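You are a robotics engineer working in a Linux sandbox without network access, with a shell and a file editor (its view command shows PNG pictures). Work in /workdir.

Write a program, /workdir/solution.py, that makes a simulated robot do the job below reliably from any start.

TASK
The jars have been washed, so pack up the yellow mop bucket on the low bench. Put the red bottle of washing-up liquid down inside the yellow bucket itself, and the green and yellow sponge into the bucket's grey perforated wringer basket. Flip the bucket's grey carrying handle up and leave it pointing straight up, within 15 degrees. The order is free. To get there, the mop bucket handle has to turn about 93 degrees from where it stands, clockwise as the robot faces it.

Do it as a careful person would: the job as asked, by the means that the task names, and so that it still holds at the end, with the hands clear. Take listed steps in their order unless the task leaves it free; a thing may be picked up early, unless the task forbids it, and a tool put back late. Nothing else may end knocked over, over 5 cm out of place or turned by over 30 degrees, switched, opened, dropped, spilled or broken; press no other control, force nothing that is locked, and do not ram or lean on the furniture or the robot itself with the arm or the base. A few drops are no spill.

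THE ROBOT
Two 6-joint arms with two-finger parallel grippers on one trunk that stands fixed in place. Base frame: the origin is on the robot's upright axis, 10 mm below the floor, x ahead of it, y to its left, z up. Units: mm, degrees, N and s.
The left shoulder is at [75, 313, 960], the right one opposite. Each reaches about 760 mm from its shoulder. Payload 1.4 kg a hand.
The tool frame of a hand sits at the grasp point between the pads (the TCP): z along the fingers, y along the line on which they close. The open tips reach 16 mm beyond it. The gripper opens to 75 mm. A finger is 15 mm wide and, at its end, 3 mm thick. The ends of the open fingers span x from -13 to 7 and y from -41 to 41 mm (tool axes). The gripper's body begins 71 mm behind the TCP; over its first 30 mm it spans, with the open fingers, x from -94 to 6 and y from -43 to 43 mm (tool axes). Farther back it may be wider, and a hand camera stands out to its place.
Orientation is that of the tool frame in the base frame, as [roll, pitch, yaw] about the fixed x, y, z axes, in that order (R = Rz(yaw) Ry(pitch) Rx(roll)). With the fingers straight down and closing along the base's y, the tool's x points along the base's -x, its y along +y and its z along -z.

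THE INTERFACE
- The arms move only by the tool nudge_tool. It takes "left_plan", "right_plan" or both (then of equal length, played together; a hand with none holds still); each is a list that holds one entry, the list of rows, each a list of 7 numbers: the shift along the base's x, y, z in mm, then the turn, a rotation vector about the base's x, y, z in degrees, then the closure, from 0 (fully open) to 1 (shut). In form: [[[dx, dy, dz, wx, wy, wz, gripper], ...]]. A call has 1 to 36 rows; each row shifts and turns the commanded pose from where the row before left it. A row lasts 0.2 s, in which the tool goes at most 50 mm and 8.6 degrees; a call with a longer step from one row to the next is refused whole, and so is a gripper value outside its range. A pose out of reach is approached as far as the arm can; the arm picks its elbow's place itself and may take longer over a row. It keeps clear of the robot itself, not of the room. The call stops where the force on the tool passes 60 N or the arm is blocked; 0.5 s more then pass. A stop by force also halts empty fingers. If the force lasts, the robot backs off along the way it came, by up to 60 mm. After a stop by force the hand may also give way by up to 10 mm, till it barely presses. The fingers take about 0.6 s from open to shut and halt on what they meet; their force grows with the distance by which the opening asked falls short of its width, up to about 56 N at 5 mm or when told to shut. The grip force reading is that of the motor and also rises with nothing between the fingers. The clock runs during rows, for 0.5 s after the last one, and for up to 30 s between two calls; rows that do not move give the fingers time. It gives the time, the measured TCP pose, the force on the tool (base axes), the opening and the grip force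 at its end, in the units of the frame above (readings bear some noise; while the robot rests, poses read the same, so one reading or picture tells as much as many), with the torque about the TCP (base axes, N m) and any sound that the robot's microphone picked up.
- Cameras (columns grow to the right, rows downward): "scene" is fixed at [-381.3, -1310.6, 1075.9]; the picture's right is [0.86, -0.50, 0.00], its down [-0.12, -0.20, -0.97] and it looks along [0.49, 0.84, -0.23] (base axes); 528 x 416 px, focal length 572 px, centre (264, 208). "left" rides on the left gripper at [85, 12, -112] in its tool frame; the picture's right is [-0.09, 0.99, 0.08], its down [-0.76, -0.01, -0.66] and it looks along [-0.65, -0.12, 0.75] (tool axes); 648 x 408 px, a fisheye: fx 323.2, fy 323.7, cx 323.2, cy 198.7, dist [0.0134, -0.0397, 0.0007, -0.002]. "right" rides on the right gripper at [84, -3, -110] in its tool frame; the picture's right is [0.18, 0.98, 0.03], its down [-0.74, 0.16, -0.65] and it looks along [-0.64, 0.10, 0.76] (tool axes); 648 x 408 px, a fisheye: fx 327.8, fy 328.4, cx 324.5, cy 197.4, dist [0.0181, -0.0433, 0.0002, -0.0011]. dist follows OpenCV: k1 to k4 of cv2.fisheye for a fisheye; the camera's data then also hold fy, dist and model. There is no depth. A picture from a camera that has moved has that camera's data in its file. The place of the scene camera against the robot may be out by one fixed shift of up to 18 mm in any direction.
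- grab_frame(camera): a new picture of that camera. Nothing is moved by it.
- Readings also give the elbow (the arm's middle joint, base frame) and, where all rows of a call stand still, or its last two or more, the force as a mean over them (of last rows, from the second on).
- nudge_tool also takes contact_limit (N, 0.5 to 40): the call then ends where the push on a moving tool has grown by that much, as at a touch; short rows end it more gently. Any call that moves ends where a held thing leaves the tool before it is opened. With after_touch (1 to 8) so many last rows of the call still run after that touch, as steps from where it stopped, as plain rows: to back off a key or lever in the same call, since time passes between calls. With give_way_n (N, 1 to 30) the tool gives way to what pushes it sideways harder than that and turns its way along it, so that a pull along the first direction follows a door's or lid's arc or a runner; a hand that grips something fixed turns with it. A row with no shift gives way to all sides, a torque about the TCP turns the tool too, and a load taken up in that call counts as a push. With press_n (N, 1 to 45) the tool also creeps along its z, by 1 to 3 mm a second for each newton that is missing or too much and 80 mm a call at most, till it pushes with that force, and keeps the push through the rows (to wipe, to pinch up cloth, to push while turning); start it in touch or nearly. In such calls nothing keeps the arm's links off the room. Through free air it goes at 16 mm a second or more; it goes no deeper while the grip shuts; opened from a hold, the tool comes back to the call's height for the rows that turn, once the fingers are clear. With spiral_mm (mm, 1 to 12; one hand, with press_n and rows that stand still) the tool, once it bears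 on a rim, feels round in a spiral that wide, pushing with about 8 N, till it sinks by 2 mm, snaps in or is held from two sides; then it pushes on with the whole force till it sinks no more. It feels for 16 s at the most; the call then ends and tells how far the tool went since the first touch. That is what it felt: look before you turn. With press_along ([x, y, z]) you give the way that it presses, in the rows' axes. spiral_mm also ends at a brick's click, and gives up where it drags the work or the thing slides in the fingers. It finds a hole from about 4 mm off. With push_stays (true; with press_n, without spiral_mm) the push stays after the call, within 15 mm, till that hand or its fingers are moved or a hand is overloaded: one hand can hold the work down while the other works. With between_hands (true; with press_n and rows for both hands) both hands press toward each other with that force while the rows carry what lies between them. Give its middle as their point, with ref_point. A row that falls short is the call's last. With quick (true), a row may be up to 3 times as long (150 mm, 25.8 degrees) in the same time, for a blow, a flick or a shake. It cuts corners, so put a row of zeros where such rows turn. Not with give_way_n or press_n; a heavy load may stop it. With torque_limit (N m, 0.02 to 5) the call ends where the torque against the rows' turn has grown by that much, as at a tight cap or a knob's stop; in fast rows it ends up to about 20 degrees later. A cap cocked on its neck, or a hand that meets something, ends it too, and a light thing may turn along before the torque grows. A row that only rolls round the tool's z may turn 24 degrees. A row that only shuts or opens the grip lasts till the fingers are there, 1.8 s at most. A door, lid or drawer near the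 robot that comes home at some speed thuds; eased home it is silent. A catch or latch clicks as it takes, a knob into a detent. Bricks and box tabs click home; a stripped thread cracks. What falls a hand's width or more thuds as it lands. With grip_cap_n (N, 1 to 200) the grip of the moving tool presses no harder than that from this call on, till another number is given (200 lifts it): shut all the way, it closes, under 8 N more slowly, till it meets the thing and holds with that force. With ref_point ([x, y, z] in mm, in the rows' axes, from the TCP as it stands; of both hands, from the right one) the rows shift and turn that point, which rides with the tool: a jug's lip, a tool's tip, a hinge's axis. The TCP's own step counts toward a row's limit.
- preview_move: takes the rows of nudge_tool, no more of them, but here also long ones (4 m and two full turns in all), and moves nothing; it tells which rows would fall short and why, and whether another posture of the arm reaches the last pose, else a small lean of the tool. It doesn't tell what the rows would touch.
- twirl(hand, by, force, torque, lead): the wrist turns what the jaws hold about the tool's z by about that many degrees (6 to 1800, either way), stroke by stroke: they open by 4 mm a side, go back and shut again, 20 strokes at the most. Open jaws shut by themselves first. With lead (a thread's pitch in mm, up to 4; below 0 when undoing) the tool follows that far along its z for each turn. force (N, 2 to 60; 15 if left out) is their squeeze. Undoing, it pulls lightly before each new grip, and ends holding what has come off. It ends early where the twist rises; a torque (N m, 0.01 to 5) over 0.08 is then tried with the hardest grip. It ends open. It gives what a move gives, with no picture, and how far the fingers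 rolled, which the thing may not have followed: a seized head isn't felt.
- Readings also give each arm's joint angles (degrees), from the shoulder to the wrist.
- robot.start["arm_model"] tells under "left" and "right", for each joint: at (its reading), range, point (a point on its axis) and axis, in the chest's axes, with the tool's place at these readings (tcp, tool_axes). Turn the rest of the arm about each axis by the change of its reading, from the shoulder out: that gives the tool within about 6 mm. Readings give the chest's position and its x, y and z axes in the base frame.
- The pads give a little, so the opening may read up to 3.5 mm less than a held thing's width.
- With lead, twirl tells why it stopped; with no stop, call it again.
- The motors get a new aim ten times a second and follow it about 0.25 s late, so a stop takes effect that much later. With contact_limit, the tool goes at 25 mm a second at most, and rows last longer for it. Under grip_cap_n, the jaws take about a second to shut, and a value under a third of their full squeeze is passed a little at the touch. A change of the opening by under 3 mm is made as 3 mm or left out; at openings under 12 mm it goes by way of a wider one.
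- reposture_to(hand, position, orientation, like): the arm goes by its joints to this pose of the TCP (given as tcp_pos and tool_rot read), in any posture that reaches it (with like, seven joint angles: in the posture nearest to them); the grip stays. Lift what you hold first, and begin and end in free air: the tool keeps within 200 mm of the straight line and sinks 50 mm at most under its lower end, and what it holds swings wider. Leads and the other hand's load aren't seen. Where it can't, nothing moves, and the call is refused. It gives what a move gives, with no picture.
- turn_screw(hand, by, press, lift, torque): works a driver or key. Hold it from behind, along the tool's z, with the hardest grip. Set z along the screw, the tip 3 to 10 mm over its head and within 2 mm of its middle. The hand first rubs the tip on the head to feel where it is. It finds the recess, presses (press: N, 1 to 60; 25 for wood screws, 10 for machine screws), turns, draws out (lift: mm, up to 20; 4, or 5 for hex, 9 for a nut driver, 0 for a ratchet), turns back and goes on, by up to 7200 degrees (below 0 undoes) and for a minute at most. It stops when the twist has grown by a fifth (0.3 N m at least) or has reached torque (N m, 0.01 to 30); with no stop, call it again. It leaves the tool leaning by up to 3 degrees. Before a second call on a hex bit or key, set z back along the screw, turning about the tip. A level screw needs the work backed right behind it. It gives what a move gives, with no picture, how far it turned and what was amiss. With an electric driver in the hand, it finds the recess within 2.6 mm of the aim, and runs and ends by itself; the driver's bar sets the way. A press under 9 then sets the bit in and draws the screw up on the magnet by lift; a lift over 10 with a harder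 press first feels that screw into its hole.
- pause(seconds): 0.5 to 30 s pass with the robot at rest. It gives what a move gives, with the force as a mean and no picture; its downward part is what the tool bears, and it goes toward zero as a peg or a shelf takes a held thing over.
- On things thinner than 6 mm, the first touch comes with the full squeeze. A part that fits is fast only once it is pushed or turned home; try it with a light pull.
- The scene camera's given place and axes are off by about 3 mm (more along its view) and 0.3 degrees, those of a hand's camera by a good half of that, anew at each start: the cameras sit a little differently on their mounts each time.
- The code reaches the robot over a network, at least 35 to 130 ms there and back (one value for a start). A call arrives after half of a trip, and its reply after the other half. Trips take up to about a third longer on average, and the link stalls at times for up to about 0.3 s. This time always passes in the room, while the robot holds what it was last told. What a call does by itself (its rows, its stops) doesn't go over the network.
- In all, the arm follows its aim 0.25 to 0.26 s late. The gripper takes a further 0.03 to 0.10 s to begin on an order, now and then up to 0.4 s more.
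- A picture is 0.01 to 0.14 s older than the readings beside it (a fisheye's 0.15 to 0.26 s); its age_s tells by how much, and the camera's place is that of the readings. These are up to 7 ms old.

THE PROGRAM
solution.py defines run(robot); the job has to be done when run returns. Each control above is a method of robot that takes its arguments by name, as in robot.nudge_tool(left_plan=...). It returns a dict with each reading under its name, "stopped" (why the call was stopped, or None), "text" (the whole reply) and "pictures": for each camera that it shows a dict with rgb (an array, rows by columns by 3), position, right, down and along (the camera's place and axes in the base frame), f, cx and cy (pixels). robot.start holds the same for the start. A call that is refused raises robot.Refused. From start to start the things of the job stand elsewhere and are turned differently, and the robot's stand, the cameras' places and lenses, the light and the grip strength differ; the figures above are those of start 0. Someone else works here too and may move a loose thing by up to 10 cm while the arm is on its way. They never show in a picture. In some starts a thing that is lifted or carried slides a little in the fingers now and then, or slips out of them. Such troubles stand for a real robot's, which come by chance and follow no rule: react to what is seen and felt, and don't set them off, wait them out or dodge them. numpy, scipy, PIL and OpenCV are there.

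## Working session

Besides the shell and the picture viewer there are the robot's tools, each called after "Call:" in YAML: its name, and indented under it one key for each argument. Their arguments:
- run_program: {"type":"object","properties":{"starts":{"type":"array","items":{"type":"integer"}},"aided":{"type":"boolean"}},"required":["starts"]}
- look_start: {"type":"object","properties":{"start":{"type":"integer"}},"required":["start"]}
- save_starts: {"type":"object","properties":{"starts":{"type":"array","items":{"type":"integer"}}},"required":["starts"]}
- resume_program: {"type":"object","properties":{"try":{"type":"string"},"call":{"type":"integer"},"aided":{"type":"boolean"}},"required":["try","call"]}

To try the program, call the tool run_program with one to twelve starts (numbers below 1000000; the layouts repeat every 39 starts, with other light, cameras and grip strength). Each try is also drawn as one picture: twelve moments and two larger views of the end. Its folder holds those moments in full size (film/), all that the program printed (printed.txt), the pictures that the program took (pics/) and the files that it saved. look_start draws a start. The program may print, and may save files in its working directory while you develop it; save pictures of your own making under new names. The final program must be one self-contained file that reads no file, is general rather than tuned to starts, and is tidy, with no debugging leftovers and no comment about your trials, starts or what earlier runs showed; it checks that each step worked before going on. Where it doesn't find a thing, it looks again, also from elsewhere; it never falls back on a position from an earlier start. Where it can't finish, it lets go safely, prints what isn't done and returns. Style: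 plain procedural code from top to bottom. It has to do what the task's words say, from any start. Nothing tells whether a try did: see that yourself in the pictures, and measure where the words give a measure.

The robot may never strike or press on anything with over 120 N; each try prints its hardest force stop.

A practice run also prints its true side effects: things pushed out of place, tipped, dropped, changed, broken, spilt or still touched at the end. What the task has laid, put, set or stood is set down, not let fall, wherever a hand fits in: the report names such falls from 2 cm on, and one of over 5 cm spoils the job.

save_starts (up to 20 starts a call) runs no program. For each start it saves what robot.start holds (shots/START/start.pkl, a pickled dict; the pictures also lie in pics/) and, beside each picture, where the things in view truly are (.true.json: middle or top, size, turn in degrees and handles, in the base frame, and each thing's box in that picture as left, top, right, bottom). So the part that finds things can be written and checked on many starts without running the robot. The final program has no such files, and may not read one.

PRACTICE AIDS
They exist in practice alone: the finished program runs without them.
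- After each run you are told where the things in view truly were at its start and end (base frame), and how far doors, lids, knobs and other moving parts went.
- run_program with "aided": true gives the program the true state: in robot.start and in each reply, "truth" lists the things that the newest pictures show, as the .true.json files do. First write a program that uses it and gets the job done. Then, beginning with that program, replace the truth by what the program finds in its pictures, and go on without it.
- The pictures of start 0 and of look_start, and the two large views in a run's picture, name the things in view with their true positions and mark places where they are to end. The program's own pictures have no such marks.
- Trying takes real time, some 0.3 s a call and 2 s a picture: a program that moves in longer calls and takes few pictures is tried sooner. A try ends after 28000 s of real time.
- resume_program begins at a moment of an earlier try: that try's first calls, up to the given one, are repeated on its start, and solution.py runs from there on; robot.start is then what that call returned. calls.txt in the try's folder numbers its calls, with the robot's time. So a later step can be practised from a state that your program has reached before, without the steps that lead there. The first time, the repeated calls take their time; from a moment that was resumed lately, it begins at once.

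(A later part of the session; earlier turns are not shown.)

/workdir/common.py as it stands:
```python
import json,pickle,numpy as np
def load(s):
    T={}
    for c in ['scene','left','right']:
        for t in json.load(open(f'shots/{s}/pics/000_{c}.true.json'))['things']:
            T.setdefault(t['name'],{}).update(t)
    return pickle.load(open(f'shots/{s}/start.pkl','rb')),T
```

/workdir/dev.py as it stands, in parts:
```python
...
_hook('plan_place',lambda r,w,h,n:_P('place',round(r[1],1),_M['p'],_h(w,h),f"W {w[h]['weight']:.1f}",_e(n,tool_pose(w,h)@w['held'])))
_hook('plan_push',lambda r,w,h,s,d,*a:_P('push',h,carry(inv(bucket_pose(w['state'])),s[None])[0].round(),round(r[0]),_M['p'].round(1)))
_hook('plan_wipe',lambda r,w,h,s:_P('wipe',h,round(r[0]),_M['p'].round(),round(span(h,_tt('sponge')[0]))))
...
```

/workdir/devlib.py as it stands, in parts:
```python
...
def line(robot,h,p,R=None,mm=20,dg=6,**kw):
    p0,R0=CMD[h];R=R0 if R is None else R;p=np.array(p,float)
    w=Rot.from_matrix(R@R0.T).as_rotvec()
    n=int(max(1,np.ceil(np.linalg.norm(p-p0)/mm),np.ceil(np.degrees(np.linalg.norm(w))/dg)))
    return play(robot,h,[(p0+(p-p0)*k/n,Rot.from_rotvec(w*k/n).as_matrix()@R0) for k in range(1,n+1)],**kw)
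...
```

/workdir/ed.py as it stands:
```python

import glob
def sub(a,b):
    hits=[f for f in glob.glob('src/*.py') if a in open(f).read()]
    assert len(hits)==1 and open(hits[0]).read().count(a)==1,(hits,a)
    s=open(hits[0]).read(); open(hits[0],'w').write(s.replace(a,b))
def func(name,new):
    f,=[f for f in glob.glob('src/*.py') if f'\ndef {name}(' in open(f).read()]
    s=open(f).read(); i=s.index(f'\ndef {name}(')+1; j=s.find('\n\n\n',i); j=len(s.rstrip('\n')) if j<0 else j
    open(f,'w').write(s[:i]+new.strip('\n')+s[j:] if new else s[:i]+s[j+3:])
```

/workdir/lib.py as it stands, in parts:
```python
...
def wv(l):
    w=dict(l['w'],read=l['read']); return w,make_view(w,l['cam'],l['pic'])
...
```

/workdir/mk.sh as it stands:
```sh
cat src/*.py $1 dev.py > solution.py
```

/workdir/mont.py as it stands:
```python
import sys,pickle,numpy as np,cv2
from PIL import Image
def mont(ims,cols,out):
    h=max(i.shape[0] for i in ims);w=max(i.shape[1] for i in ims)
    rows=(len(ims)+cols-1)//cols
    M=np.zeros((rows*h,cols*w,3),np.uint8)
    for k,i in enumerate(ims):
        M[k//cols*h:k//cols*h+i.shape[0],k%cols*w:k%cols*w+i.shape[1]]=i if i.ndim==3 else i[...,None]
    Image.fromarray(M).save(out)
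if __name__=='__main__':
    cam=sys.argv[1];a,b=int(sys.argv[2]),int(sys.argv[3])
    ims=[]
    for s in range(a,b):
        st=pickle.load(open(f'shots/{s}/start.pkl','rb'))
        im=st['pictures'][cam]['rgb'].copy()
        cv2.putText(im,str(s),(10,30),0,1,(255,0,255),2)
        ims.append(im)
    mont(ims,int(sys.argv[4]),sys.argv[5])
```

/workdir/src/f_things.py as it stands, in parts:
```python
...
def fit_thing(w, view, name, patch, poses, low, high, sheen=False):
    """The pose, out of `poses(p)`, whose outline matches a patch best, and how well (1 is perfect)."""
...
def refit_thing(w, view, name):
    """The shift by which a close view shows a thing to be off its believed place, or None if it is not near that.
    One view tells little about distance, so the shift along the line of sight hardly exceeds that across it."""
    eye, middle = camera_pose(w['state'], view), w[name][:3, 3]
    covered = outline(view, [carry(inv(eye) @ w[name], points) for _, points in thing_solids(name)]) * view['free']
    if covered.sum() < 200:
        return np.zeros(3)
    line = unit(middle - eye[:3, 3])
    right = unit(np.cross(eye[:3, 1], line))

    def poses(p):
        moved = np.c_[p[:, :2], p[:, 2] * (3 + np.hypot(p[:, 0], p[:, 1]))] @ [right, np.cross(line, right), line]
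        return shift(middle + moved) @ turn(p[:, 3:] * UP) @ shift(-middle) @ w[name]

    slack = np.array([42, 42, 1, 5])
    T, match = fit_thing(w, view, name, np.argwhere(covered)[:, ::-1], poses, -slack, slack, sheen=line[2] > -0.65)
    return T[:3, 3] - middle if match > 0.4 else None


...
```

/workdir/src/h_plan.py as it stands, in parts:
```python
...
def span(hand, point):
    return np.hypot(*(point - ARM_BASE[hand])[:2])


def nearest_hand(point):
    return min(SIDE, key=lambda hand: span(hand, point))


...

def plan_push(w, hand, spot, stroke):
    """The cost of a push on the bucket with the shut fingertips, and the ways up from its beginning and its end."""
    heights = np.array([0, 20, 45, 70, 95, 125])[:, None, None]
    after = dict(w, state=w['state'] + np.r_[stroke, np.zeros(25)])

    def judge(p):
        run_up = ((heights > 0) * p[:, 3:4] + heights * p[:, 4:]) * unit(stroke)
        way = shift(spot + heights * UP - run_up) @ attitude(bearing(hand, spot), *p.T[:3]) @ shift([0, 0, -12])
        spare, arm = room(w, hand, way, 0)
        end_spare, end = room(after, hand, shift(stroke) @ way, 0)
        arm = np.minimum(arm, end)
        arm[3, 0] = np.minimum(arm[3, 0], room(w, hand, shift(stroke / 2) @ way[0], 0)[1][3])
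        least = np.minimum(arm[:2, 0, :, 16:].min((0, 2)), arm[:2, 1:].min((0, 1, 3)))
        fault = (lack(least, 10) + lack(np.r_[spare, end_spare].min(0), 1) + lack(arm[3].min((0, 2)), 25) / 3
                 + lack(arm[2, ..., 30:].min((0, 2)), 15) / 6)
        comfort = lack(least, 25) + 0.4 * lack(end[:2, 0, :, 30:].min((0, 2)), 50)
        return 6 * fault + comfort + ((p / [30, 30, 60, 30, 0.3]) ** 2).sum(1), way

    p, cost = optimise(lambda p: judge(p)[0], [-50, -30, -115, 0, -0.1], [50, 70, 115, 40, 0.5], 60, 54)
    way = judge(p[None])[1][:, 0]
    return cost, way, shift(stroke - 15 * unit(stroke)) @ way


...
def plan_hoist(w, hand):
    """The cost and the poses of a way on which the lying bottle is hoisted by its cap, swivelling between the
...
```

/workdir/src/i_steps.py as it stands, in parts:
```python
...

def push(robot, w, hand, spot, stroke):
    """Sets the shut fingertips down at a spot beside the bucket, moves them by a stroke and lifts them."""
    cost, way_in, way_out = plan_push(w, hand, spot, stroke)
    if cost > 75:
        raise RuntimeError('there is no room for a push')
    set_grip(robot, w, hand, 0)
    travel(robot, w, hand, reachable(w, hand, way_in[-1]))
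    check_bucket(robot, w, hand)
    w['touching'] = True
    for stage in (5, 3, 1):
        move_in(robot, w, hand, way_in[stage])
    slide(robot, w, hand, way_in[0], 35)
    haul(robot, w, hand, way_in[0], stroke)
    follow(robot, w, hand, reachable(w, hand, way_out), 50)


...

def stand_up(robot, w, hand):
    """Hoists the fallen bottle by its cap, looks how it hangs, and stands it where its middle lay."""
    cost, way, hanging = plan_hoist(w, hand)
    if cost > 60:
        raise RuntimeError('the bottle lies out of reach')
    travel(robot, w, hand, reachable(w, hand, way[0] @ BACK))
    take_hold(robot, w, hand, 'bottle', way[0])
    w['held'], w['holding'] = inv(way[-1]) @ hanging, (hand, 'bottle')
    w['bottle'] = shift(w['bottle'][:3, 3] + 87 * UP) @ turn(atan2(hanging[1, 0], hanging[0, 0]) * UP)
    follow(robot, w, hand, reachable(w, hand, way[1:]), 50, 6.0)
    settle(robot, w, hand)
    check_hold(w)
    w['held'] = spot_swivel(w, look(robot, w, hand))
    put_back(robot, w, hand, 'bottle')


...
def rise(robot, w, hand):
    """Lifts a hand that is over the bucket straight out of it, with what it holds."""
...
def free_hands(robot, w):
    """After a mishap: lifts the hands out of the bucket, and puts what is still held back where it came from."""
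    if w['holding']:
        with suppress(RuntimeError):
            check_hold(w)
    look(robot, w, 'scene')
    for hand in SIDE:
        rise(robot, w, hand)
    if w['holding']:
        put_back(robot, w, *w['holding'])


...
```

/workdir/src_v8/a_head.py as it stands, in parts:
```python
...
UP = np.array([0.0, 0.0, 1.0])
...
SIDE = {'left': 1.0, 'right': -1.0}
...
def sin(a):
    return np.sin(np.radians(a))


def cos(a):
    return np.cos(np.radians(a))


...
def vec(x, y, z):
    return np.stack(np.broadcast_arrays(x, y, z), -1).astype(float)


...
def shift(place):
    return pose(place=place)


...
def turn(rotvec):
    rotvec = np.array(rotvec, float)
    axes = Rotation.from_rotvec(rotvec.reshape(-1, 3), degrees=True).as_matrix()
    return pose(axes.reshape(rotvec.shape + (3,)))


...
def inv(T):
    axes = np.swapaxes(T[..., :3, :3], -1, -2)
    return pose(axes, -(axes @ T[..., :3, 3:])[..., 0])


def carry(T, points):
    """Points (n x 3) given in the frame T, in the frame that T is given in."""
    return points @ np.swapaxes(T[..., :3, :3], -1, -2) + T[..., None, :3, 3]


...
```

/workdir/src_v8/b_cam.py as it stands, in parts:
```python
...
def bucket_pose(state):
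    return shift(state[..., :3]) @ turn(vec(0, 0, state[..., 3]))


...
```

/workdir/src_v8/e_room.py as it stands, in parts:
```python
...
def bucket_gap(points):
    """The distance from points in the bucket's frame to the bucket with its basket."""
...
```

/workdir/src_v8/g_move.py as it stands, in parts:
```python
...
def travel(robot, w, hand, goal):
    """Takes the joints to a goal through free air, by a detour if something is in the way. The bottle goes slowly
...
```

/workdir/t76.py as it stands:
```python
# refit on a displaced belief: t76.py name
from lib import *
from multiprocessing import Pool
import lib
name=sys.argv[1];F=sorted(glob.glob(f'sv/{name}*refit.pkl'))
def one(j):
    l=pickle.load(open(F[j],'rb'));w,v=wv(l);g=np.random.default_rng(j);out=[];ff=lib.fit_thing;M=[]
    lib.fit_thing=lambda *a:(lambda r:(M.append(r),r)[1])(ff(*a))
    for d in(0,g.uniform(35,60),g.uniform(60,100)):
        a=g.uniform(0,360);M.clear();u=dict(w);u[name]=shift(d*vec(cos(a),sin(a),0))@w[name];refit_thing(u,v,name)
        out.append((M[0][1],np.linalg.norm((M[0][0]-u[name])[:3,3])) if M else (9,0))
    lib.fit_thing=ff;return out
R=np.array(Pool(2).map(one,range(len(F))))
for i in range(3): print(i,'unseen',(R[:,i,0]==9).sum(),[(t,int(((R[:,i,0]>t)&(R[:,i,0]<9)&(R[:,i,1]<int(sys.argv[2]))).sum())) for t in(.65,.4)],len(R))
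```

```bash
cd /workdir && export OMP_NUM_THREADS=1 OPENBLAS_NUM_THREADS=1 && python - <<'E'
from ed import *
sub("""    slack = np.array([42, 42, 1, 5])
    T, match = fit_thing(w, view, name, np.argwhere(covered)[:, ::-1], poses, -slack, slack, sheen=line[2] > -0.65)
""","""    slack, flat_view = np.array([42, 42, 1, 5]), line[2] > -0.65
    T, match = fit_thing(w, view, name, np.argwhere(covered)[:, ::-1], poses, -slack, slack, flat_view)
""")
sub("""    for hand in SIDE:
        rise(robot, w, hand)
    if w['holding']:
        put_back""","""    for hand in SIDE:
        with suppress(RuntimeError):  # the trunk can be in the way, and then travel() finds a way round it
            rise(robot, w, hand)
    if w['holding']:
        put_back""")
E
cat lib.py | head -20; (time python t76.py bottle 28) 2>&1 | tail -8; python t77.py 0 2>&1 | grep refit | tail -5
```

```text
import pickle,glob,sys,time,os
from common import *
from mont import mont
SRC=''.join(open(f).read() for f in sorted(glob.glob('src/*.py')))
exec(SRC)
from vis0 import truepose
np.set_printoptions(precision=2,suppress=True,linewidth=220)
def replay(run,upto=99):
    L=pickle.load(open(run+'/log.pkl','rb'))[:upto]
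    w=dict(read=L[0]['read'],mount={},state=np.r_[500,0,385,np.zeros(25)],cov=first_covariance(),handle=93.)
    V=[make_view(w,l['cam'],l['pic']) for l in L[:3]];search_bucket(w,V)
    for l in L[3:]:
        w['read']=l['read'];V.append(make_view(w,l['cam'],l['pic']));track_bucket(w,V[-1])
    return w,V,L
def gam(im):return (255*(im/255.)**0.7).astype(np.uint8)
_LOG={}
def getlog(run):
    if run not in _LOG: _LOG.clear(); _LOG[run]=pickle.load(open(f'runs/{run}/log.pkl','rb'))
    return _LOG[run]
def wv(l):
0 unseen 0 [(0.65, 206), (0.4, 206)] 206
1 unseen 0 [(0.65, 1), (0.4, 1)] 206
2 unseen 0 [(0.65, 0), (0.4, 0)] 206

real	1m27.619s
user	2m46.155s
sys	0m1.158s
('up', 'refit') 88 / 88 sd [5.7 3.3 3.9] match [0.87 0.94 0.97] margin [0.87 0.94]
```

```bash
cd /workdir && cat t76.py && sh mk.sh && python -c "import ast;ast.parse(open('solution.py').read())" && awk 'length>120' src/*.py
```

```text
# refit on a displaced belief: t76.py name
from lib import *
from multiprocessing import Pool
import lib
name=sys.argv[1];F=sorted(glob.glob(f'sv/{name}*refit.pkl'))
def one(j):
    l=pickle.load(open(F[j],'rb'));w,v=wv(l);g=np.random.default_rng(j);out=[];ff=lib.fit_thing;M=[]
    lib.fit_thing=lambda *a:(lambda r:(M.append(r),r)[1])(ff(*a))
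    for d in(0,g.uniform(35,60),g.uniform(60,100)):
        a=g.uniform(0,360);M.clear();u=dict(w);u[name]=shift(d*vec(cos(a),sin(a),0))@w[name];refit_thing(u,v,name)
        out.append((M[0][1],np.linalg.norm((M[0][0]-u[name])[:3,3])) if M else (9,0))
    lib.fit_thing=ff;return out
R=np.array(Pool(2).map(one,range(len(F))))
for i in range(3): print(i,'unseen',(R[:,i,0]==9).sum(),[(t,int(((R[:,i,0]>t)&(R[:,i,0]<9)&(R[:,i,1]<int(sys.argv[2]))).sum())) for t in(.65,.4)],len(R))
```

Call:
run_program:
  starts: [7833,7826,7827,7813,72,65]
  aided: true

```text
start 7833: the program ran to its end; ended at 407 s after 187 calls; force stops 0; side effects: sponge was let fall 4 cm into its place; picture: runs/055_start7833/film.png
truly, at the start (base frame, mm): washing-up liquid middle [442.0, 402.0, 501.0], turned 98.0 degrees; mop bucket top [605.0, 184.0, 393.0], turned -86.0 degrees; sponge middle [456.0, -275.0, 405.0]; mop bucket top [616.0, 29.0, 546.0], turned -86.0 degrees; mop bucket handle middle [519.0, 87.0, 630.0], turned to 93.0 degrees (shut 93.0, open -93.0)
truly, at the end (base frame, mm): washing-up liquid middle [603.0, 185.0, 505.0], turned 48.0 degrees; sponge middle [613.0, 34.0, 562.0]; mop bucket top [616.0, 29.0, 546.0], turned -86.0 degrees; mop bucket handle middle [611.0, 94.0, 728.0], turned to 0.6 degrees (shut 93.0, open -93.0); jar lid middle [507.0, -556.0, 806.0], turned -48.0 degrees
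truly, parts that move: mop bucket handle turns from 93 (shut) to -93 (open) degrees: 93 at the start, 0.6 to 93 on the way, 0.6 at the end
Mishap: stopped in row 8 (left hand): the held thing left the tool; the commanded pose is 
Mishap: stopped in row 8 (left hand): the held thing left the tool; the commanded pose is 
Done: the bucket is packed and its handle is up.

start 7826: the program ran to its end; ended at 653 s after 245 calls; force stops 0; side effects: none; picture: runs/055_start7826/film.png
truly, at the start (base frame, mm): washing-up liquid middle [463.0, 415.0, 496.0], turned 7.0 degrees; mop bucket top [412.0, 141.0, 387.0], turned -4.0 degrees; sponge middle [513.0, -199.0, 399.0]; mop bucket top [567.0, 130.0, 540.0], turned -4.0 degrees; mop bucket handle middle [496.0, 42.0, 624.0], turned to 93.0 degrees (shut 93.0, open -93.0)
truly, at the end (base frame, mm): washing-up liquid middle [380.0, 130.0, 500.0], turned -103.0 degrees; mop bucket top [397.0, 125.0, 387.0], turned 5.0 degrees; sponge middle [549.0, 148.0, 556.0]; mop bucket top [551.0, 139.0, 540.0], turned 5.0 degrees; mop bucket handle middle [486.0, 135.0, 722.0], turned to -1.0 degrees (shut 93.0, open -93.0); jar lid middle [584.0, -486.0, 800.0], turned -59.0 degrees
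truly, parts that move: mop bucket handle turns from 93 (shut) to -93 (open) degrees: 93 at the start, -1 to 93 on the way, -1 at the end
Done: the bucket is packed and its handle is up.

start 7827: the program ran to its end; ended at 378 s after 156 calls; force stops 0; side effects: none; picture: runs/055_start7827/film.png
truly, at the start (base frame, mm): washing-up liquid middle [492.0, 355.0, 492.0], turned 129.0 degrees; mop bucket top [555.0, 97.0, 383.0], turned -99.0 degrees; sponge middle [569.0, -263.0, 396.0]; mop bucket top [530.0, -56.0, 536.0], turned -99.0 degrees; mop bucket handle middle [449.0, 23.0, 620.0], turned to 93.0 degrees (shut 93.0, open -93.0)
truly, at the end (base frame, mm): washing-up liquid middle [567.0, 99.0, 496.0], turned 33.0 degrees; mop bucket top [565.0, 90.0, 383.0], turned -99.0 degrees; sponge middle [535.0, -66.0, 553.0]; mop bucket top [540.0, -63.0, 536.0], turned -99.0 degrees; mop bucket handle middle [543.0, 2.0, 718.0], turned to 5.0 degrees (shut 93.0, open -93.0); jar lid middle [554.0, -521.0, 796.0], turned -52.0 degrees
truly, parts that move: mop bucket handle turns from 93 (shut) to -93 (open) degrees: 93 at the start, 5 to 93 on the way, 5 at the end
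Done: the bucket is packed and its handle is up.

start 7813: the program ran to its end; ended at 443 s after 203 calls; force stops 0; side effects: none; picture: runs/055_start7813/film.png
truly, at the start (base frame, mm): washing-up liquid middle [429.0, 295.0, 497.0], turned 115.0 degrees; mop bucket top [434.0, 70.0, 389.0], turned 4.0 degrees; sponge middle [458.0, -137.0, 401.0]; mop bucket top [588.0, 80.0, 542.0], turned 4.0 degrees; mop bucket handle middle [530.0, -16.0, 626.0], turned to 93.0 degrees (shut 93.0, open -93.0); mop bucket middle [524.0, 76.0, 530.0], turned 4.0 degrees
truly, at the end (base frame, mm): washing-up liquid middle [429.0, 51.0, 501.0], turned 125.0 degrees; sponge middle [587.0, 84.0, 558.0]; mop bucket handle middle [530.0, 71.0, 724.0], turned to 1.5 degrees (shut 93.0, open -93.0); jar lid middle [648.0, -467.0, 802.0], turned -98.0 degrees
truly, parts that move: mop bucket handle turns from 93 (shut) to -93 (open) degrees: 93 at the start, 1.5 to 93 on the way, 1.5 at the end
Done: the bucket is packed and its handle is up.

start 72: the program ran to its end; ended at 668 s after 249 calls; force stops 0; side effects: none; picture: runs/055_start72/film.png
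truly, at the start (base frame, mm): washing-up liquid middle [442.0, 402.0, 501.0], turned 98.0 degrees; sponge middle [456.0, -275.0, 405.0]; mop bucket top [616.0, 29.0, 546.0], turned -86.0 degrees; mop bucket handle middle [519.0, 87.0, 630.0], turned to 93.0 degrees (shut 93.0, open -93.0)
truly, at the end (base frame, mm): washing-up liquid middle [618.0, 186.0, 505.0], turned 16.0 degrees; sponge middle [632.0, 18.0, 564.0]; mop bucket top [623.0, 27.0, 546.0], turned -90.0 degrees; mop bucket handle middle [626.0, 92.0, 728.0], turned to -1.7 degrees (shut 93.0, open -93.0); jar lid middle [507.0, -556.0, 806.0], turned -48.0 degrees
truly, parts that move: mop bucket handle turns from 93 (shut) to -93 (open) degrees: 93 at the start, -1.7 to 93 on the way, -1.7 at the end
Done: the bucket is packed and its handle is up.

start 65: the program ran to its end; ended at 360 s after 157 calls; force stops 0; side effects: none; picture: runs/055_start65/film.png
truly, at the start (base frame, mm): washing-up liquid middle [463.0, 415.0, 496.0], turned 7.0 degrees; mop bucket top [412.0, 141.0, 387.0], turned -4.0 degrees; sponge middle [513.0, -199.0, 399.0]; mop bucket top [567.0, 130.0, 540.0], turned -4.0 degrees; mop bucket handle middle [496.0, 42.0, 624.0], turned to 93.0 degrees (shut 93.0, open -93.0)
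truly, at the end (base frame, mm): washing-up liquid middle [391.0, 157.0, 500.0], turned -102.0 degrees; mop bucket top [413.0, 143.0, 387.0], turned -3.0 degrees; sponge middle [572.0, 139.0, 556.0]; mop bucket top [568.0, 135.0, 540.0], turned -3.0 degrees; mop bucket handle middle [503.0, 138.0, 722.0], turned to 0.1 degrees (shut 93.0, open -93.0); jar lid middle [584.0, -486.0, 800.0], turned -59.0 degrees
truly, parts that move: mop bucket handle turns from 93 (shut) to -93 (open) degrees: 93 at the start, 0.1 to 93 on the way, 0.1 at the end
Done: the bucket is packed and its handle is up.
```

```bash
cd /workdir && cp -r src src_v9 && cat lg.sh && grep -n "" runs/055_start7833/full.txt | cut -c1-170 | sed -n 1,120p | grep -v "settle" | awk 'NR>8' | head -90
```

```text
# lg.sh run from to [grep -v pattern]
sed -n "$2,$3p" runs/$1/full.txt | sed 's/  */ /g; s/\[ /[/g; s/ \]/]/g; s/\.0\b//g' | cut -c1-160
9:[12 c25 t91] refit bottle [ 1.8  0.6 -0.6] 0.97 was [4.1 0.2 2.4] dyaw -1 tilt 0/0 B [ 1.5 -4.4 -0.6] [612.0, 94.0] 93.0
10:[12 c26 t92]   mv pick_up l lag [1.6 1.  1.8] w 74.9 0.1  B [ 1.5 -4.4 -0.6] [612.0, 94.0] 93.0
11:[13 c30 t95] refit bottle [-0.1 -1.5  1.3] 0.98 was [5.9 0.7 1.8] dyaw -1 tilt 0/0 B [ 1.6 -5.  -0.5] [612.0, 94.0] 93.0
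12:[13 c31 t97]   mv pick_up l lag [-4.2 -3.8 -1. ] w 74.9 0.1  B [ 1.6 -5.  -0.5] [612.0, 94.0] 93.0
13:[13 c33 t100]   mv take_hold l lag [-0.   0.3 -1.7] w 74.9 0.2  B [ 1.6 -5.  -0.5] [612.0, 94.0] 93.0
14:[14 c35 t102] grip take_hold l lag [ 0.5  0.9 -1.6] w 30.2 52.6 B [ 1.6 -5.  -0.5] [612.0, 94.0] 93.0
15:Mishap: stopped in row 8 (left hand): the held thing left the tool; the commanded pose is now the measured one
16:[16 c41 t113] spot bottle left [ 4.3 -0.2  2.4] dyaw 0 tilt 0/0 -0.66 B [ 1.6 -4.7 -0.6] [612.0, 94.0] 93.0
17:[16 c41 t113] plan bottle left [0. 0.] q [ 15.  68. 126. -47.  91.   1.] held [49.  0. 71.]
18:[17 c43 t125] refit bottle [-1.2  0.5  0.4] 0.98 was [ 4.3 -0.2  2.4] dyaw 0 tilt 0/0 B [ 1.7 -4.7 -0.6] [612.0, 94.0] 93.0
19:[17 c44 t126]   mv pick_up l lag [-1.7 -1.4  0.7] w 74.9 0.0  B [ 1.7 -4.7 -0.6] [612.0, 94.0] 93.0
20:[18 c45 t126] refit bottle [-0.6 -0.2  0.2] 0.98 was [3.1 0.3 2.8] dyaw 0 tilt 0/0 B [ 1.7 -4.9 -0.6] [612.0, 94.0] 93.0
21:[18 c46 t128]   mv pick_up l lag [-2.1 -0.   0.7] w 74.9 0.0  B [ 1.7 -4.9 -0.6] [612.0, 94.0] 93.0
22:[18 c47 t131]   mv take_hold l lag [ 0.2 -0.  -1.1] w 74.9 0.0  B [ 1.7 -4.9 -0.6] [612.0, 94.0] 93.0
23:[19 c49 t132] grip take_hold l lag [-0.8 -0.1 -1.7] w 30.2 52.3 B [ 1.7 -4.9 -0.6] [612.0, 94.0] 93.0
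24:Mishap: stopped in row 8 (left hand): the held thing left the tool; the commanded pose is now the measured one
25:[23 c57 t144] spot bottle left [ 3.9 -0.9  2.4] dyaw -0 tilt 0/0 -0.37 B [ 1.9 -5.  -0.6] [612.0, 94.0] 93.0
26:[23 c57 t144] plan bottle left [0. 0.] q [ 21.  66. 127. -40. 112.  34.] held [49.  0. 72.]
27:[24 c59 t156] refit bottle [ 0.2  1.4 -0.4] 0.97 was [ 3.9 -0.9  2.4] dyaw -0 tilt 0/0 B [ 1.8 -4.9 -0.6] [612.0, 94.0] 93.0
28:[24 c60 t157]   mv pick_up l lag [-0.  -0.2  1.2] w 74.9 0.0  B [ 1.8 -4.9 -0.6] [612.0, 94.0] 93.0
29:[25 c61 t157] refit bottle [-2.9  1.7  1.3] 0.97 was [4.1 0.5 2. ] dyaw -0 tilt 0/0 B [ 1.7 -4.5 -0.7] [612.0, 94.0] 93.0
30:[25 c62 t159]   mv pick_up l lag [-2.  -1.8 -0.4] w 74.9 0.0  B [ 1.7 -4.5 -0.7] [612.0, 94.0] 93.0
31:[25 c64 t162]   mv take_hold l lag [ 1.6 -0.3 -0.9] w 74.9 0.0  B [ 1.7 -4.5 -0.7] [612.0, 94.0] 93.0
32:[26 c66 t164] grip take_hold l lag [ 2.4  0.1 -0.8] w 29.9 51.8 B [ 1.7 -4.5 -0.7] [612.0, 94.0] 93.0
33:[26 c67 t166]   mv pick_up l lag [3.8 0.3 2.9] w 29.9 51.9 [3.5 0.7 4.1] dyaw 0 tilt 0/1 B [ 1.7 -4.5 -0.7] [612.0, 94.0] 93.0
34:[26 c71 t170] place 0.0 [-97.   -7.8 -58.3   0.   -0.2  -0.1] l lag [1.4 0.7 2.8] w 29.9 52.2 W 8.5 [2.3 1.5 2.9] dyaw 0 tilt 0/1
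35:[28 c78 t192]   mv put_in l lag [-1.8 -0.5  3.1] w 29.9 51.9 [ 2.5 -0.8  7.5] dyaw 1 tilt 0/1 B [ 1.5 -4.6 -0.6] [612.0, 94.0] 93.0
36:[30 c85 t200]   mv put_in l lag [ 3.9 -1.2  7.1] w 29.9 51.9 [ 3.  -0.7  9.6] dyaw 1 tilt 1/1 B [ 1.8 -4.6 -0.5] [612.0, 94.0] 93.0
37:[32 c92 t207]   mv put_in l lag [ 3.  -1.7  7.1] w 29.9 51.5 [ 1.5 -0.5  7.6] dyaw 1 tilt 0/1 B [ 1.7 -4.5 -0.5] [612.0, 94.0] 93.0
38:[34 c98 t213]   mv set_down l lag [ 5.5 -2.   9.4] w 29.9 52.7 [ 1.3 -0.8  7.9] dyaw 1 tilt 1/0 B [ 1.7 -4.5 -0.6] [612.0, 94.0] 93.0
39:[34 c99 t215]   fl relax l lag [-1.9 -0.9 -0.4] w 29.9 51.9 B [ 1.7 -4.5 -0.6] [612.0, 94.0] 93.0
40:[34 c100 t216]   fl relax l lag [-1.4 -0.6  0.6] w 29.9 52.4 B [ 1.7 -4.5 -0.6] [612.0, 94.0] 93.0
41:[35 c102 t217] grip set_down l lag [-1.7  0.1 -0.2] w 43.9 0.0 B [ 1.7 -4.5 -0.6] [612.0, 94.0] 93.0
42:[35 c103 t218]   fl relax l lag [-1.1 -0.6 -0.4] w 43.9 0.1 B [ 1.7 -4.5 -0.6] [612.0, 94.0] 93.0
43:[35 c104 t220]   mv leave_in l lag [-0.6  0.8 -2.2] w 43.9 0.0  B [ 1.7 -4.5 -0.6] [612.0, 94.0] 93.0
44:[36 c106 t222]   mv leave_in l lag [-1.6  0.4 -1.8] w 43.9 0.0  B [ 1.5 -4.8 -0.6] [612.0, 94.0] 93.0
45:[37 c108 t227]   fl leave_in l lag [-1.9  0.2 -1.4] w 43.9 0.0 B [ 1.4 -4.8 -0.6] [612.0, 94.0] 93.0
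46:[38 c111 t232] packed bottle True [-96.2  -4.3 116.6] 0 B [ 1.3 -4.7 -0.6] [612.0, 94.0] 93.0
47:[41 c116 t246] spot sponge right None 0.34 B [ 1.  -2.8 -0.8] [612.0, 94.0] 93.0
48:[42 c117 t246] spot sponge scene [-2.5  4.   2.2] dyaw -1 tilt 0/16.0 0.45 B [ 1.2 -3.2 -0.8] [612.0, 94.0] 93.0
49:[43 c119 t253] spot sponge right [-1.8 -8.1  2.2] dyaw -2 tilt 0/16.0 0.31 B [ 1.2 -3.2 -0.8] [612.0, 94.0] 93.0
50:[43 c119 t253] plan sponge right [0.  4.4] q [  3. 115.  35.  18.  92.   2.] held [9. 0. 3.]
51:[43 c119 t253] plan sponge right [0.  3.7] q [  5. 106.  97. -73.  95.   4.] held [-14.   1.  19.]
52:[43 c119 t253] plan sponge right [0.  1.3] q [  5. 105.  98. -71.  96.   4.] held [-18.   1.  21.]
53:[43 c119 t253] plan sponge right [0. 1.] q [  6. 105.  96. -70.  96.   3.] held [-13.   0.  17.]
54:[44 c121 t280] refit sponge [-7.  -1.4 -4.8] 0.98 was [-1.8 -8.1  2.2] dyaw -2 tilt 0/16.0 B [ 1.2 -3.2 -0.8] [612.0, 94.0] 93.0
55:[44 c122 t282]   mv pick_up r lag [0.2 1.7 0.4] w 74.9 0.0  B [ 1.2 -3.2 -0.8] [612.0, 94.0] 93.0
56:[45 c123 t282] refit sponge [-0.2 -0.2 -1.2] 0.99 was [-8.8 -9.5 -2.7] dyaw -2 tilt 0/16.0 B [ 1.2 -3.2 -0.8] [612.0, 94.0] 93.0
57:[45 c124 t283]   mv pick_up r lag [2.5 1.8 2.2] w 74.9 0.0  B [ 1.2 -3.2 -0.8] [612.0, 94.0] 93.0
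58:[45 c127 t290]   mv take_hold r lag [0.5 0.1 0.3] w 74.9 0.0  B [ 1.2 -3.2 -0.8] [612.0, 94.0] 93.0
59:[46 c129 t291] grip take_hold r lag [0.9 0.3 0.5] w 50.8 5.8 B [ 1.2 -3.2 -0.8] [612.0, 94.0] 93.0
60:[46 c130 t294]   mv pick_up r lag [-0.7 -0.5 -1.3] w 50.8 5.5 [-12.4  -9.4  -6. ] dyaw -2 tilt 0/16.0 B [ 1.2 -3.2 -0.8] [612.0, 94.0] 93.0
61:[46 c130 t294] place 3.1 [-22.3 -10.1  11.8   0.8  38.    6.8   0.   -0.1] r lag [-0.7 -0.5 -1.3] w 50.8 5.5 W 0.0 [-12.4  -9.4  -6. ] dyaw -2 tilt 0/16.0
62:[48 c137 t311]   mv put_in r lag [3.2 1.6 1.4] w 50.8 6.1 [-6.3 -5.9 -5.1] dyaw -5 tilt 35/40.0 B [ 1.7 -2.8 -0.9] [612.0, 94.0] 93.0
63:[50 c143 t317]   mv put_in r lag [2.4 2.2 2.2] w 50.8 5.7 [-6.4 -6.4 -5.1] dyaw -5 tilt 35/40.0 B [ 1.5 -3.  -0.7] [612.0, 94.0] 93.0
64:[53 c150 t323]   mv put_in r lag [ 1.8 -0.1  0. ] w 50.8 5.0 [-5.2 -7.4 -3.9] dyaw -5 tilt 35/40.0 B [ 1.6 -3.  -0.7] [612.0, 94.0] 93.0
65:[55 c153 t326]   mv set_down r lag [ 1.7 -0.   0.3] w 50.8 5.2 [-3.2 -9.  -2.5] dyaw -5 tilt 35/40.0 B [ 1.6 -3.  -0.7] [612.0, 94.0] 93.0
66:[55 c154 t327]   fl relax r lag [ 2.4 -0.3 -0.9] w 50.8 5.6 B [ 1.6 -3.  -0.7] [612.0, 94.0] 93.0
67:[56 c156 t328] grip set_down r lag [ 2.6  0.  -1.2] w 73.4 0.1 B [ 1.6 -3.  -0.7] [612.0, 94.0] 93.0
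68:[56 c157 t330]   fl relax r lag [ 0.3 -0.5 -0.6] w 73.4 0.0 B [ 1.6 -3.  -0.7] [612.0, 94.0] 93.0
69:[56 c158 t333]   mv leave_in r lag [ 0.2 -0.5 -2.9] w 73.4 0.0  B [ 1.6 -3.  -0.7] [612.0, 94.0] 93.0
70:[57 c160 t335]   mv leave_in r lag [ 0.6  2.2 -3.2] w 73.4 0.0  B [ 1.6 -3.  -0.7] [612.0, 94.0] 93.0
71:[58 c161 t335] along False 0 0 0.0 z 174
72:[58 c162 t338]   fl leave_in r lag [-1.4  2.4 -3.1] w 73.4 0.0 B [ 1.6 -3.  -0.7] [612.0, 94.0] 93.0
73:[59 c165 t342] packed sponge True [ 56.4  -4.8 173.4] 16.0 B [ 2.3 -3.4 -0.4] [612.0, 94.0] 93.0
74:[61 c167 t342] plan_handle left 0.1 [-1. 33. 48. -4. -2. -5. -0.]
75:[61 c167 t342] plan_handle right 0.2 [  4. -14.  55.  -8.   1.  -7.  -0.]
76:[64 c175 t370]   mv swing_handle l lag [-1.  -1.4 -1. ] w 0.0 37.3  B [ 2.  -2.9 -0.4] [612.0, 94.0] 93.0
77:[64 c178 t388]   fl swing_handle l lag [-1.6  0.3  0. ] w 0.0 37.9 B [ 2.  -2.9 -0.4] [612.0, 94.0] 0.8
78:[64 c179 t392]   fl swing_handle l lag [-0.8 -0.5 -0.4] w 0.0 37.3 B [ 2.  -2.9 -0.4] [612.0, 94.0] 0.6
79:handle [ 2. 21.] B [ 1.8 -2.5 -0.4] [612.0, 94.0] 0.6
80:Done: the bucket is packed and its handle is up.
```

```bash
cd /workdir && ls *.py *.sh | tr '\n' ' ' && echo && for f in x*.py; do echo "== $f $(wc -l < $f)"; head -3 $f | cut -c1-200; done 2>/dev/null; grep -n "def thing_solids" -A16 src/f_things.py; grep -n "^CAP\|^NOZZLE\|^RESTS\|^BACK\|^BOTTLE" -A1 src/a_head.py
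```

```text
common.py dev.py dev_drop.py dev_lift.py dev_resume.py devlib.py e1.py e10.py e2.py e3.py e4.py e5.py e6.py e7.py e8.py e9.py ed.py f1.py f2.py f3.py f4.py f5.py f6.py f7.py g60.py g61.py kin.py lg.sh lib.py mk.sh mont.py show.py solution.py sp.sh summ.py t1.py t10.py t11.py t12.py t13.py t14.py t15.py t2.py t20.py t21.py t22.py t23.py t24.py t25.py t26.py t27.py t28.py t29.py t3.py t30.py t31.py t32.py t33.py t34.py t35.py t36.py t37.py t38.py t39.py t4.py t40.py t41.py t42.py t43.py t44.py t45.py t46.py t47.py t48.py t5.py t50.py t51.py t52.py t53.py t54.py t55.py t56.py t57.py t58.py t59.py t6.py t61.py t62.py t63.py t64.py t7.py t70.py t71.py t72.py t73.py t74.py t75.py t76.py t77.py t78.py t79.py t8.py t80.py t81.py t82.py t83.py t84.py t9.py vis0.py x_move.py x_plan.py 
== x_move.py 55


def send(robot, w, hand, aims, **options):
== x_plan.py 51

DOWN = np.diag([-1.0, 1, -1, 1])

5:def thing_solids(name):
6-    """A thing's convex parts about its middle, each with how much of it shows the thing's colour."""
7-    if name == 'sponge':
8-        corners = np.array([[45, 25], [40, 30]])[:, None] * [[1, 1], [1, -1], [-1, 1], [-1, -1]]
9-        return [(share, vec(corners[..., :1], corners[..., 1:], z).reshape(-1, 3))
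10-                for share, z in ((0.4, [-14, 9]), (1.0, [9, 15]))]
11-    around = np.arange(0, 360, 22.5)
12-    boxy = 1 + 0.07 * sin(2 * around[:, None]) ** 2 * [1, 1, 0]
13-    rings = [ring(size, around) * (boxy if size[0] > size[1] else 1) - 112 * UP for size in BOTTLE]
14-    parts = (0.8, rings[:2]), (LABEL, rings[1:3]), (0.9, rings[2:6]), (0.9, rings[5:7]), (0, rings[7:])
15-    return [(share, np.vstack(part)) for share, part in parts]
16-
17-
18-def bucket_parts(w, view):
19-    """Which part of the bucket shows in each pixel of a view."""
20-    return draw_bucket(view, inv(camera_pose(w['state'], view)) @ bucket_pose(w['state']), w['handle'])
21-
34:BOTTLE = [(36, 22, 0), (38.5, 23.5, 20), (35, 23, 90), (38, 24.5, 112), (37.5, 24, 130), (26, 19, 153), (11, 11, 193),
35-          (15.4, 15.4, 193), (15.4, 15.4, 210), (8, 8, 225)]
--
37:CAP, NOZZLE = 90.0, 116.0  # the heights over the bottle's middle at which the fingers hold its cap or its nozzle
38-LABEL = 0.25  # the share of red in the bottle's label
--
46:RESTS = {'bottle': [((0, 0, 0), 112, 150), ((90, 0, 0), 25, 25)],
47-         'sponge': [((0, 0, 0), 16, 30), ((90, 0, 0), 30, 30), ((180, 0, 0), 15, 20), ((0, 90, 0), 45, 45)]}
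--
88:BACK = shift([0, 0, -50])  # from a grasp to where the fingers are clear
89-
```

```bash
cd /workdir && cat dev_drop.py dev_resume.py; grep -l "standup" runs/*/full.txt | wc -l; grep -h "standup" runs/*/full.txt | awk '{print $6, $NF}' | sort -k2 -n | tr '\n' ';' | cut -c1-900; echo; for r in runs/04[0-9]*/ runs/05*/; do [ -f $r/full.txt ] && n=$(grep -c "left the tool" $r/full.txt) && echo -n "$(basename $r):$n:$(grep -c standup $r/full.txt) "; done
```

```text
_put_in=put_in
def put_in(robot,w,hand,name):
    if name==DROP and not _M.get('dropped'):
        _M['dropped']=1;a=240+(w['state'][0]*977)%110
        slide(robot,w,hand,shift(DH*UP)@tool_pose(w,hand))
        T=tool_pose(w,hand);T=pose((turn(vec(33*cos(a),33*sin(a),0))@T)[:3,:3],T[:3,3])
        slide(robot,w,hand,T);set_grip(robot,w,hand,OPEN);relax(robot,w,hand,0.0);robot.pause(seconds=2)
        raise RuntimeError('test drop')
    _put_in(robot,w,hand,name)
_attempt=attempt
def attempt(robot,w,step,*a):
    if step is raise_handle or (a and isinstance(a[0],str) and a[0]!=DROP): return True
    return _attempt(robot,w,step,*a)

_M['dropped']=1
_run2=run
def run(robot):
    pics={}
    for c in('scene','left','right'):
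        r=robot.grab_frame(camera=c);pics[c]=r['pictures'][c];robot.start.update(r)
    robot.start['pictures']=pics
    _run2(robot)
16
0 296;2 296;2 296;2 296;2 296;6 296;2 298;3 308;11 315;4 318;4 318;4 319;4 319;59 342;264 360;264 361;263 362;272 362;165 364;165 364;164 365;164 365;133 418;0 419;131 420;31 420;115 423;125 424;4 424;4 425;4 427;4 427;4 429;276 452;280 455;287 459;289 459;3213 636;3289 636;3013 637;3019 637;3101 637;

041_start88:1:0 042_start49:1:0 043_start2040:1:0 043_start2050:1:0 044_start2040:2:0 054_start7827:1:5 055_start7833:2:0 
```

```bash
cd /workdir && export OMP_NUM_THREADS=1 OPENBLAS_NUM_THREADS=1 && python - <<'E'
from ed import *
sub('''def plan_push(w, hand, spot, stroke):
    """The cost of a push on the bucket with the shut fingertips, and the ways up from its beginning and its end."""''',
'''def plan_push(w, hand, spot, stroke, on_bucket=True):
    """The cost of a push with the shut fingertips, and the ways up from its beginning and its end."""''')
sub("after = dict(w, state=w['state'] + np.r_[stroke, np.zeros(25)])","after = dict(w, state=w['state'] + np.r_[on_bucket * stroke, np.zeros(25)])")
sub('''def push(robot, w, hand, spot, stroke):
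    """Sets the shut fingertips down at a spot beside the bucket, moves them by a stroke and lifts them."""
    cost, way_in, way_out = plan_push(w, hand, spot, stroke)''','''def push(robot, w, hand, spot, stroke, on_bucket=True):
    """Sets the shut fingertips down at a spot beside a thing, moves them by a stroke and lifts them."""
    cost, way_in, way_out = plan_push(w, hand, spot, stroke, on_bucket)''')
sub('''def stand_up(robot, w, hand):
    """Hoists the fallen bottle by its cap, looks how it hangs, and stands it where its middle lay."""
    cost, way, hanging = plan_hoist(w, hand)
    if cost > 60:
        raise RuntimeError('the bottle lies out of reach')
''','''def spin_bottle(robot, w, hand):
    """Turns the lying bottle about its middle by a push on its foot, the way that brings its cap within reach."""
    middle, axis, options = w['bottle'][:3, 3], w['bottle'][:3, 2], []
    for way in (1, -1):
        turned = shift(middle) @ turn(50 * way * UP) @ shift(-middle) @ w['bottle']
        stroke = 105 * way * np.cross(axis, UP)
        spot = middle - 85 * axis - 0.6 * stroke
        cramped = plan_push(dict(w, bottle=None), hand, spot, stroke, on_bucket=False)[0] > 75
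        options.append(((cramped, plan_hoist(dict(w, bottle=turned), hand)[0]), spot, stroke, turned))
    _, spot, stroke, turned = min(options, key=lambda entry: entry[0])
    w['bottle'] = None
    push(robot, w, hand, spot, stroke, on_bucket=False)
    w['bottle'] = turned


def stand_up(robot, w, hand):
    """Hoists the fallen bottle by its cap, looks how it hangs, and stands it where its middle lay."""
    cost, way, hanging = plan_hoist(w, hand)
    if cost > 60:
        spin_bottle(robot, w, hand)
        return
''')
E
sed -i "s/lambda r,w,h,s,d,\*a:_P('push'/lambda r,w,h,s,d,*a,**k:_P('push'/" dev.py
cat > t85.py <<'E'
# which toppled bottles can be hoisted, with and without spins
from lib import *
from multiprocessing import Pool
R=sorted(glob.glob('runs/04[3-8]*/log.pkl')+glob.glob('runs/05[45]*/log.pkl'))[::3][:14]
def one(f):
    L=pickle.load(open(f,'rb'));l=[l for l in L if 'pick_up' in l['tag'] and l['cam']=='left' and l['w']['bottle'] is not None]
    if not l: return f
    w,v=wv(l[0]);w['mishaps']=[];foot=w['bottle'][:3,3]-87*UP;out=[]
    for a in range(0,360,60):
        d=vec(cos(a),sin(a),0);w['bottle']=shift(foot+125*d)@turn((a+90)*UP)@turn(np.array([90.,0,0]))
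        if bucket_gap(carry(inv(bucket_pose(w['state']))@w['bottle'],vec(0,0,np.arange(-100,113,10.)))).min()<15: out.append('b');continue
        s=''
        for k in range(4):
            hand=nearest_hand(w['bottle'][:3,3])
            if plan_hoist(w,hand)[0]<=60: s+='H';break
            middle, axis, options = w['bottle'][:3, 3], w['bottle'][:3, 2], []
            for way in (1, -1):
                turned = shift(middle) @ turn(50 * way * UP) @ shift(-middle) @ w['bottle']
                stroke = 105 * way * np.cross(axis, UP);spot = middle - 85 * axis - 0.6 * stroke
                options.append(((plan_push(dict(w, bottle=None), hand, spot, stroke, False)[0] > 75, plan_hoist(dict(w, bottle=turned), hand)[0]), turned))
            (c,_),w['bottle']=min(options,key=lambda e:e[0])
            if c: s+='X';break
            s+='s'
        out.append(f"{s}{span(hand,w['bottle'][:3,3]):.0f}")
    return f[5:-8],foot[:2].round(),out
for r in Pool(2).map(one,R): print(r)
E
time python t85.py 2>&1 | tail -20; grep -n "" runs/054_start7827/calls.txt | sed -n 30,42p | cut -c1-120
```

```text
('043_start2040', array([337., 366.]), ['sssH407', 'sH382', 'H276', 'sH166', 'H218', 'b'])
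('043_start2043', array([526., 202.]), ['sX599', 'sX529', 'H404', 'H355', 'b', 'b'])
('043_start2046', array([455., 422.]), ['ssX534', 'ssH512', 'H405', 'H296', 'H333', 'sssH458'])
('043_start2049', array([400., 405.]), ['sssH477', 'sH456', 'H350', 'H239', 'H278', 'b'])
('044_start2040', array([319., 354.]), ['ssH388', 'sH360', 'H255', 'sH144', 'H203', 'b'])
('048_start2053', array([395., 419.]), ['sssH475', 'sH457', 'H354', 'H241', 'H272', 'b'])
('048_start2056', array([512., 353.]), ['sX579', 'sX539', 'H422', 'H331', 'sH393', 'b'])
('048_start2060', array([605., 266.]), ['X671', 'X612', 'H488', 'H422', 'b', 'b'])
('048_start2063', array([482., 336.]), ['sX548', 'sX506', 'H387', 'H299', 'H367', 'b'])
('054_start7833', array([447., 402.]), ['ssX522', 'ssH496', 'H386', 'H281', 'H324', 'b'])
('055_start7813', array([435., 294.]), ['ssX500', 'sH449', 'H329', 'H250', 'sH333', 'b'])
('055_start7833', array([446., 402.]), ['ssX521', 'ssH496', 'H386', 'H280', 'H324', 'b'])
30:30 89.3 s nudge_tool
31:31 89.4 s grab_frame
32:32 92.4 s nudge_tool
33:33 93.2 s reposture_to
34:34 93.3 s grab_frame
35:35 100.4 s nudge_tool
36:36 102.4 s nudge_tool
37:37 102.5 s grab_frame
38:38 105.7 s nudge_tool
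39:39 105.8 s grab_frame
40:40 107.4 s grab_frame
41:41 108.7 s nudge_tool
42:42 108.7 s grab_frame
real	3m2.275s
user	5m16.459s
sys	0m7.648s
```

```bash
cd /workdir && sed 's/a=240+(w\[.state.\]\[0\]\*977)%110/a=115+(w["state"][0]*977)%45/' dev_drop.py > dev_drop2.py && grep -n "a=1" dev_drop2.py && sh mk.sh && printf "\nDROP='bottle';DH=-30\n" >> solution.py && cat dev_drop2.py >> solution.py && python -c "import ast;ast.parse(open('solution.py').read())" && awk 'length>120' src/*.py
```

```text
5:        _M['dropped']=1;a=115+(w["state"][0]*977)%45
```

Call:
run_program:
  starts: [2040,2049,2053,7813,2046]
  aided: true

```text
start 2040: the program ran to its end; ended at 545 s after 233 calls; force stops 0; side effects: none; picture: runs/056_start2040/film.png
truly, at the start (base frame, mm): washing-up liquid middle [342.0, 364.0, 495.0], turned 151.0 degrees; sponge middle [396.0, -144.0, 399.0]; mop bucket top [479.0, 94.0, 540.0], turned 179.0 degrees; mop bucket handle middle [545.0, 186.0, 624.0], turned to 93.0 degrees (shut 93.0, open -93.0)
truly, at the end (base frame, mm): washing-up liquid middle [668.0, 58.0, 499.0], turned 101.0 degrees; sponge middle [396.0, -144.0, 399.0]; mop bucket top [491.0, 54.0, 540.0], turned 177.0 degrees; mop bucket handle middle [561.0, 143.0, 624.0], turned to 93.0 degrees (shut 93.0, open -93.0); jar lid middle [510.0, -564.0, 800.0], turned -40.0 degrees
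truly, parts that move: mop bucket handle turns from 93 (shut) to -93 (open) degrees: 93 at the start, 93 to 93 on the way, 93 at the end
Mishap: test drop
Done: the bucket is packed and its handle is up.

start 2049: the program ran to its end; ended at 307 s after 148 calls; force stops 0; side effects: none; picture: runs/056_start2049/film.png
truly, at the start (base frame, mm): washing-up liquid middle [397.0, 406.0, 499.0], turned 65.0 degrees; mop bucket top [431.0, 176.0, 390.0], turned -16.0 degrees; sponge middle [558.0, -81.0, 403.0]; mop bucket top [580.0, 133.0, 543.0], turned -16.0 degrees; mop bucket handle middle [492.0, 62.0, 628.0], turned to 93.0 degrees (shut 93.0, open -93.0); mop bucket middle [518.0, 151.0, 531.0], turned -16.0 degrees
truly, at the end (base frame, mm): washing-up liquid middle [407.0, 175.0, 503.0], turned 90.0 degrees; mop bucket top [431.0, 176.0, 390.0], turned -16.0 degrees; sponge middle [558.0, -81.0, 403.0]; mop bucket top [580.0, 133.0, 543.0], turned -16.0 degrees; mop bucket handle middle [492.0, 62.0, 628.0], turned to 93.0 degrees (shut 93.0, open -93.0); jar lid middle [528.0, -507.0, 803.0], turned -107.0 degrees
truly, parts that move: mop bucket handle turns from 93 (shut) to -93 (open) degrees: 93 at the start, 93 to 93 on the way, 93 at the end
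Mishap: stopped in row 9 (left hand): the held thing left the tool; the commanded pose is 
Mishap: test drop
Mishap: the bottle has slid down in the fingers
Done: the bucket is packed and its handle is up.

start 2053: the program ran to its end; ended at 523 s after 190 calls; force stops 0; side effects: washing up liquid on the floor; picture: runs/056_start2053/film.png
truly, at the start (base frame, mm): washing-up liquid middle [399.0, 415.0, 497.0], turned 13.0 degrees; mop bucket top [622.0, 156.0, 388.0], turned -165.0 degrees; sponge middle [508.0, -142.0, 401.0]; mop bucket top [472.0, 115.0, 541.0], turned -165.0 degrees; mop bucket handle middle [510.0, 222.0, 626.0], turned to 93.0 degrees (shut 93.0, open -93.0); mop bucket middle [535.0, 133.0, 529.0], turned -165.0 degrees
truly, at the end (base frame, mm): washing-up liquid middle [-30.0, 917.0, 26.0], turned -48.0 degrees; mop bucket top [622.0, 156.0, 388.0], turned -165.0 degrees; sponge middle [508.0, -142.0, 401.0]; mop bucket top [472.0, 115.0, 541.0], turned -165.0 degrees; mop bucket handle middle [510.0, 222.0, 626.0], turned to 93.0 degrees (shut 93.0, open -93.0); jar lid middle [616.0, -448.0, 801.0], turned -89.0 degrees
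truly, parts that move: mop bucket handle turns from 93 (shut) to -93 (open) degrees: 93 at the start, 93 to 93 on the way, 93 at the end
! 36 heard: thud
Mishap: test drop
Mishap: the bottle is not to be seen on the bench
Mishap: the bottle is not to be seen on the bench
Mishap: the bottle is not to be seen on the bench
Mishap: the bottle is not to be seen on the bench
Mishap: the bottle is not to be seen on the bench
Not done: putting the bottle in.

start 7813: the program ran to its end; ended at 365 s after 165 calls; force stops 0; side effects: mop bucket was pushed out of place; picture: runs/056_start7813/film.png
truly, at the start (base frame, mm): washing-up liquid middle [429.0, 295.0, 497.0], turned 115.0 degrees; mop bucket top [434.0, 70.0, 389.0], turned 4.0 degrees; sponge middle [458.0, -137.0, 401.0]; mop bucket top [588.0, 80.0, 542.0], turned 4.0 degrees; mop bucket handle middle [530.0, -16.0, 626.0], turned to 93.0 degrees (shut 93.0, open -93.0); mop bucket middle [524.0, 76.0, 530.0], turned 4.0 degrees
truly, at the end (base frame, mm): washing-up liquid middle [525.0, -19.0, 501.0], turned -126.0 degrees; mop bucket top [514.0, -17.0, 389.0], turned 9.0 degrees; sponge middle [458.0, -137.0, 401.0]; mop bucket handle middle [618.0, -95.0, 626.0], turned to 93.0 degrees (shut 93.0, open -93.0); jar lid middle [648.0, -467.0, 802.0], turned -98.0 degrees
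truly, parts that move: mop bucket handle turns from 93 (shut) to -93 (open) degrees: 93 at the start, 93 to 93 on the way, 93 at the end
Mishap: test drop
Mishap: there is no room for a push
Done: the bucket is packed and its handle is up.

start 2046: the program ran to its end; ended at 519 s after 179 calls; force stops 0; side effects: washing up liquid on the floor; picture: runs/056_start2046/film.png
truly, at the start (base frame, mm): washing-up liquid middle [450.0, 424.0, 503.0], turned 2.0 degrees; mop bucket top [466.0, 171.0, 395.0], turned -87.0 degrees; sponge middle [421.0, -188.0, 407.0]; mop bucket top [475.0, 16.0, 548.0], turned -87.0 degrees; mop bucket handle middle [379.0, 76.0, 632.0], turned to 93.0 degrees (shut 93.0, open -93.0)
truly, at the end (base frame, mm): washing-up liquid middle [210.0, 885.0, 33.0], turned -127.0 degrees; mop bucket top [466.0, 171.0, 395.0], turned -87.0 degrees; sponge middle [421.0, -188.0, 407.0]; mop bucket top [475.0, 16.0, 548.0], turned -87.0 degrees; mop bucket handle middle [379.0, 76.0, 632.0], turned to 93.0 degrees (shut 93.0, open -93.0); jar lid middle [604.0, -450.0, 808.0], turned -51.0 degrees
truly, parts that move: mop bucket handle turns from 93 (shut) to -93 (open) degrees: 93 at the start, 93 to 93 on the way, 93 at the end
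! 40 heard: thud, thud
! 41 heard: thud
Mishap: test drop
Mishap: the bottle is not to be seen on the bench
Mishap: the bottle is not to be seen on the bench
Mishap: the bottle is not to be seen on the bench
Mishap: the bottle is not to be seen on the bench
Mishap: the bottle is not to be seen on the bench
Not done: putting the bottle in.
```

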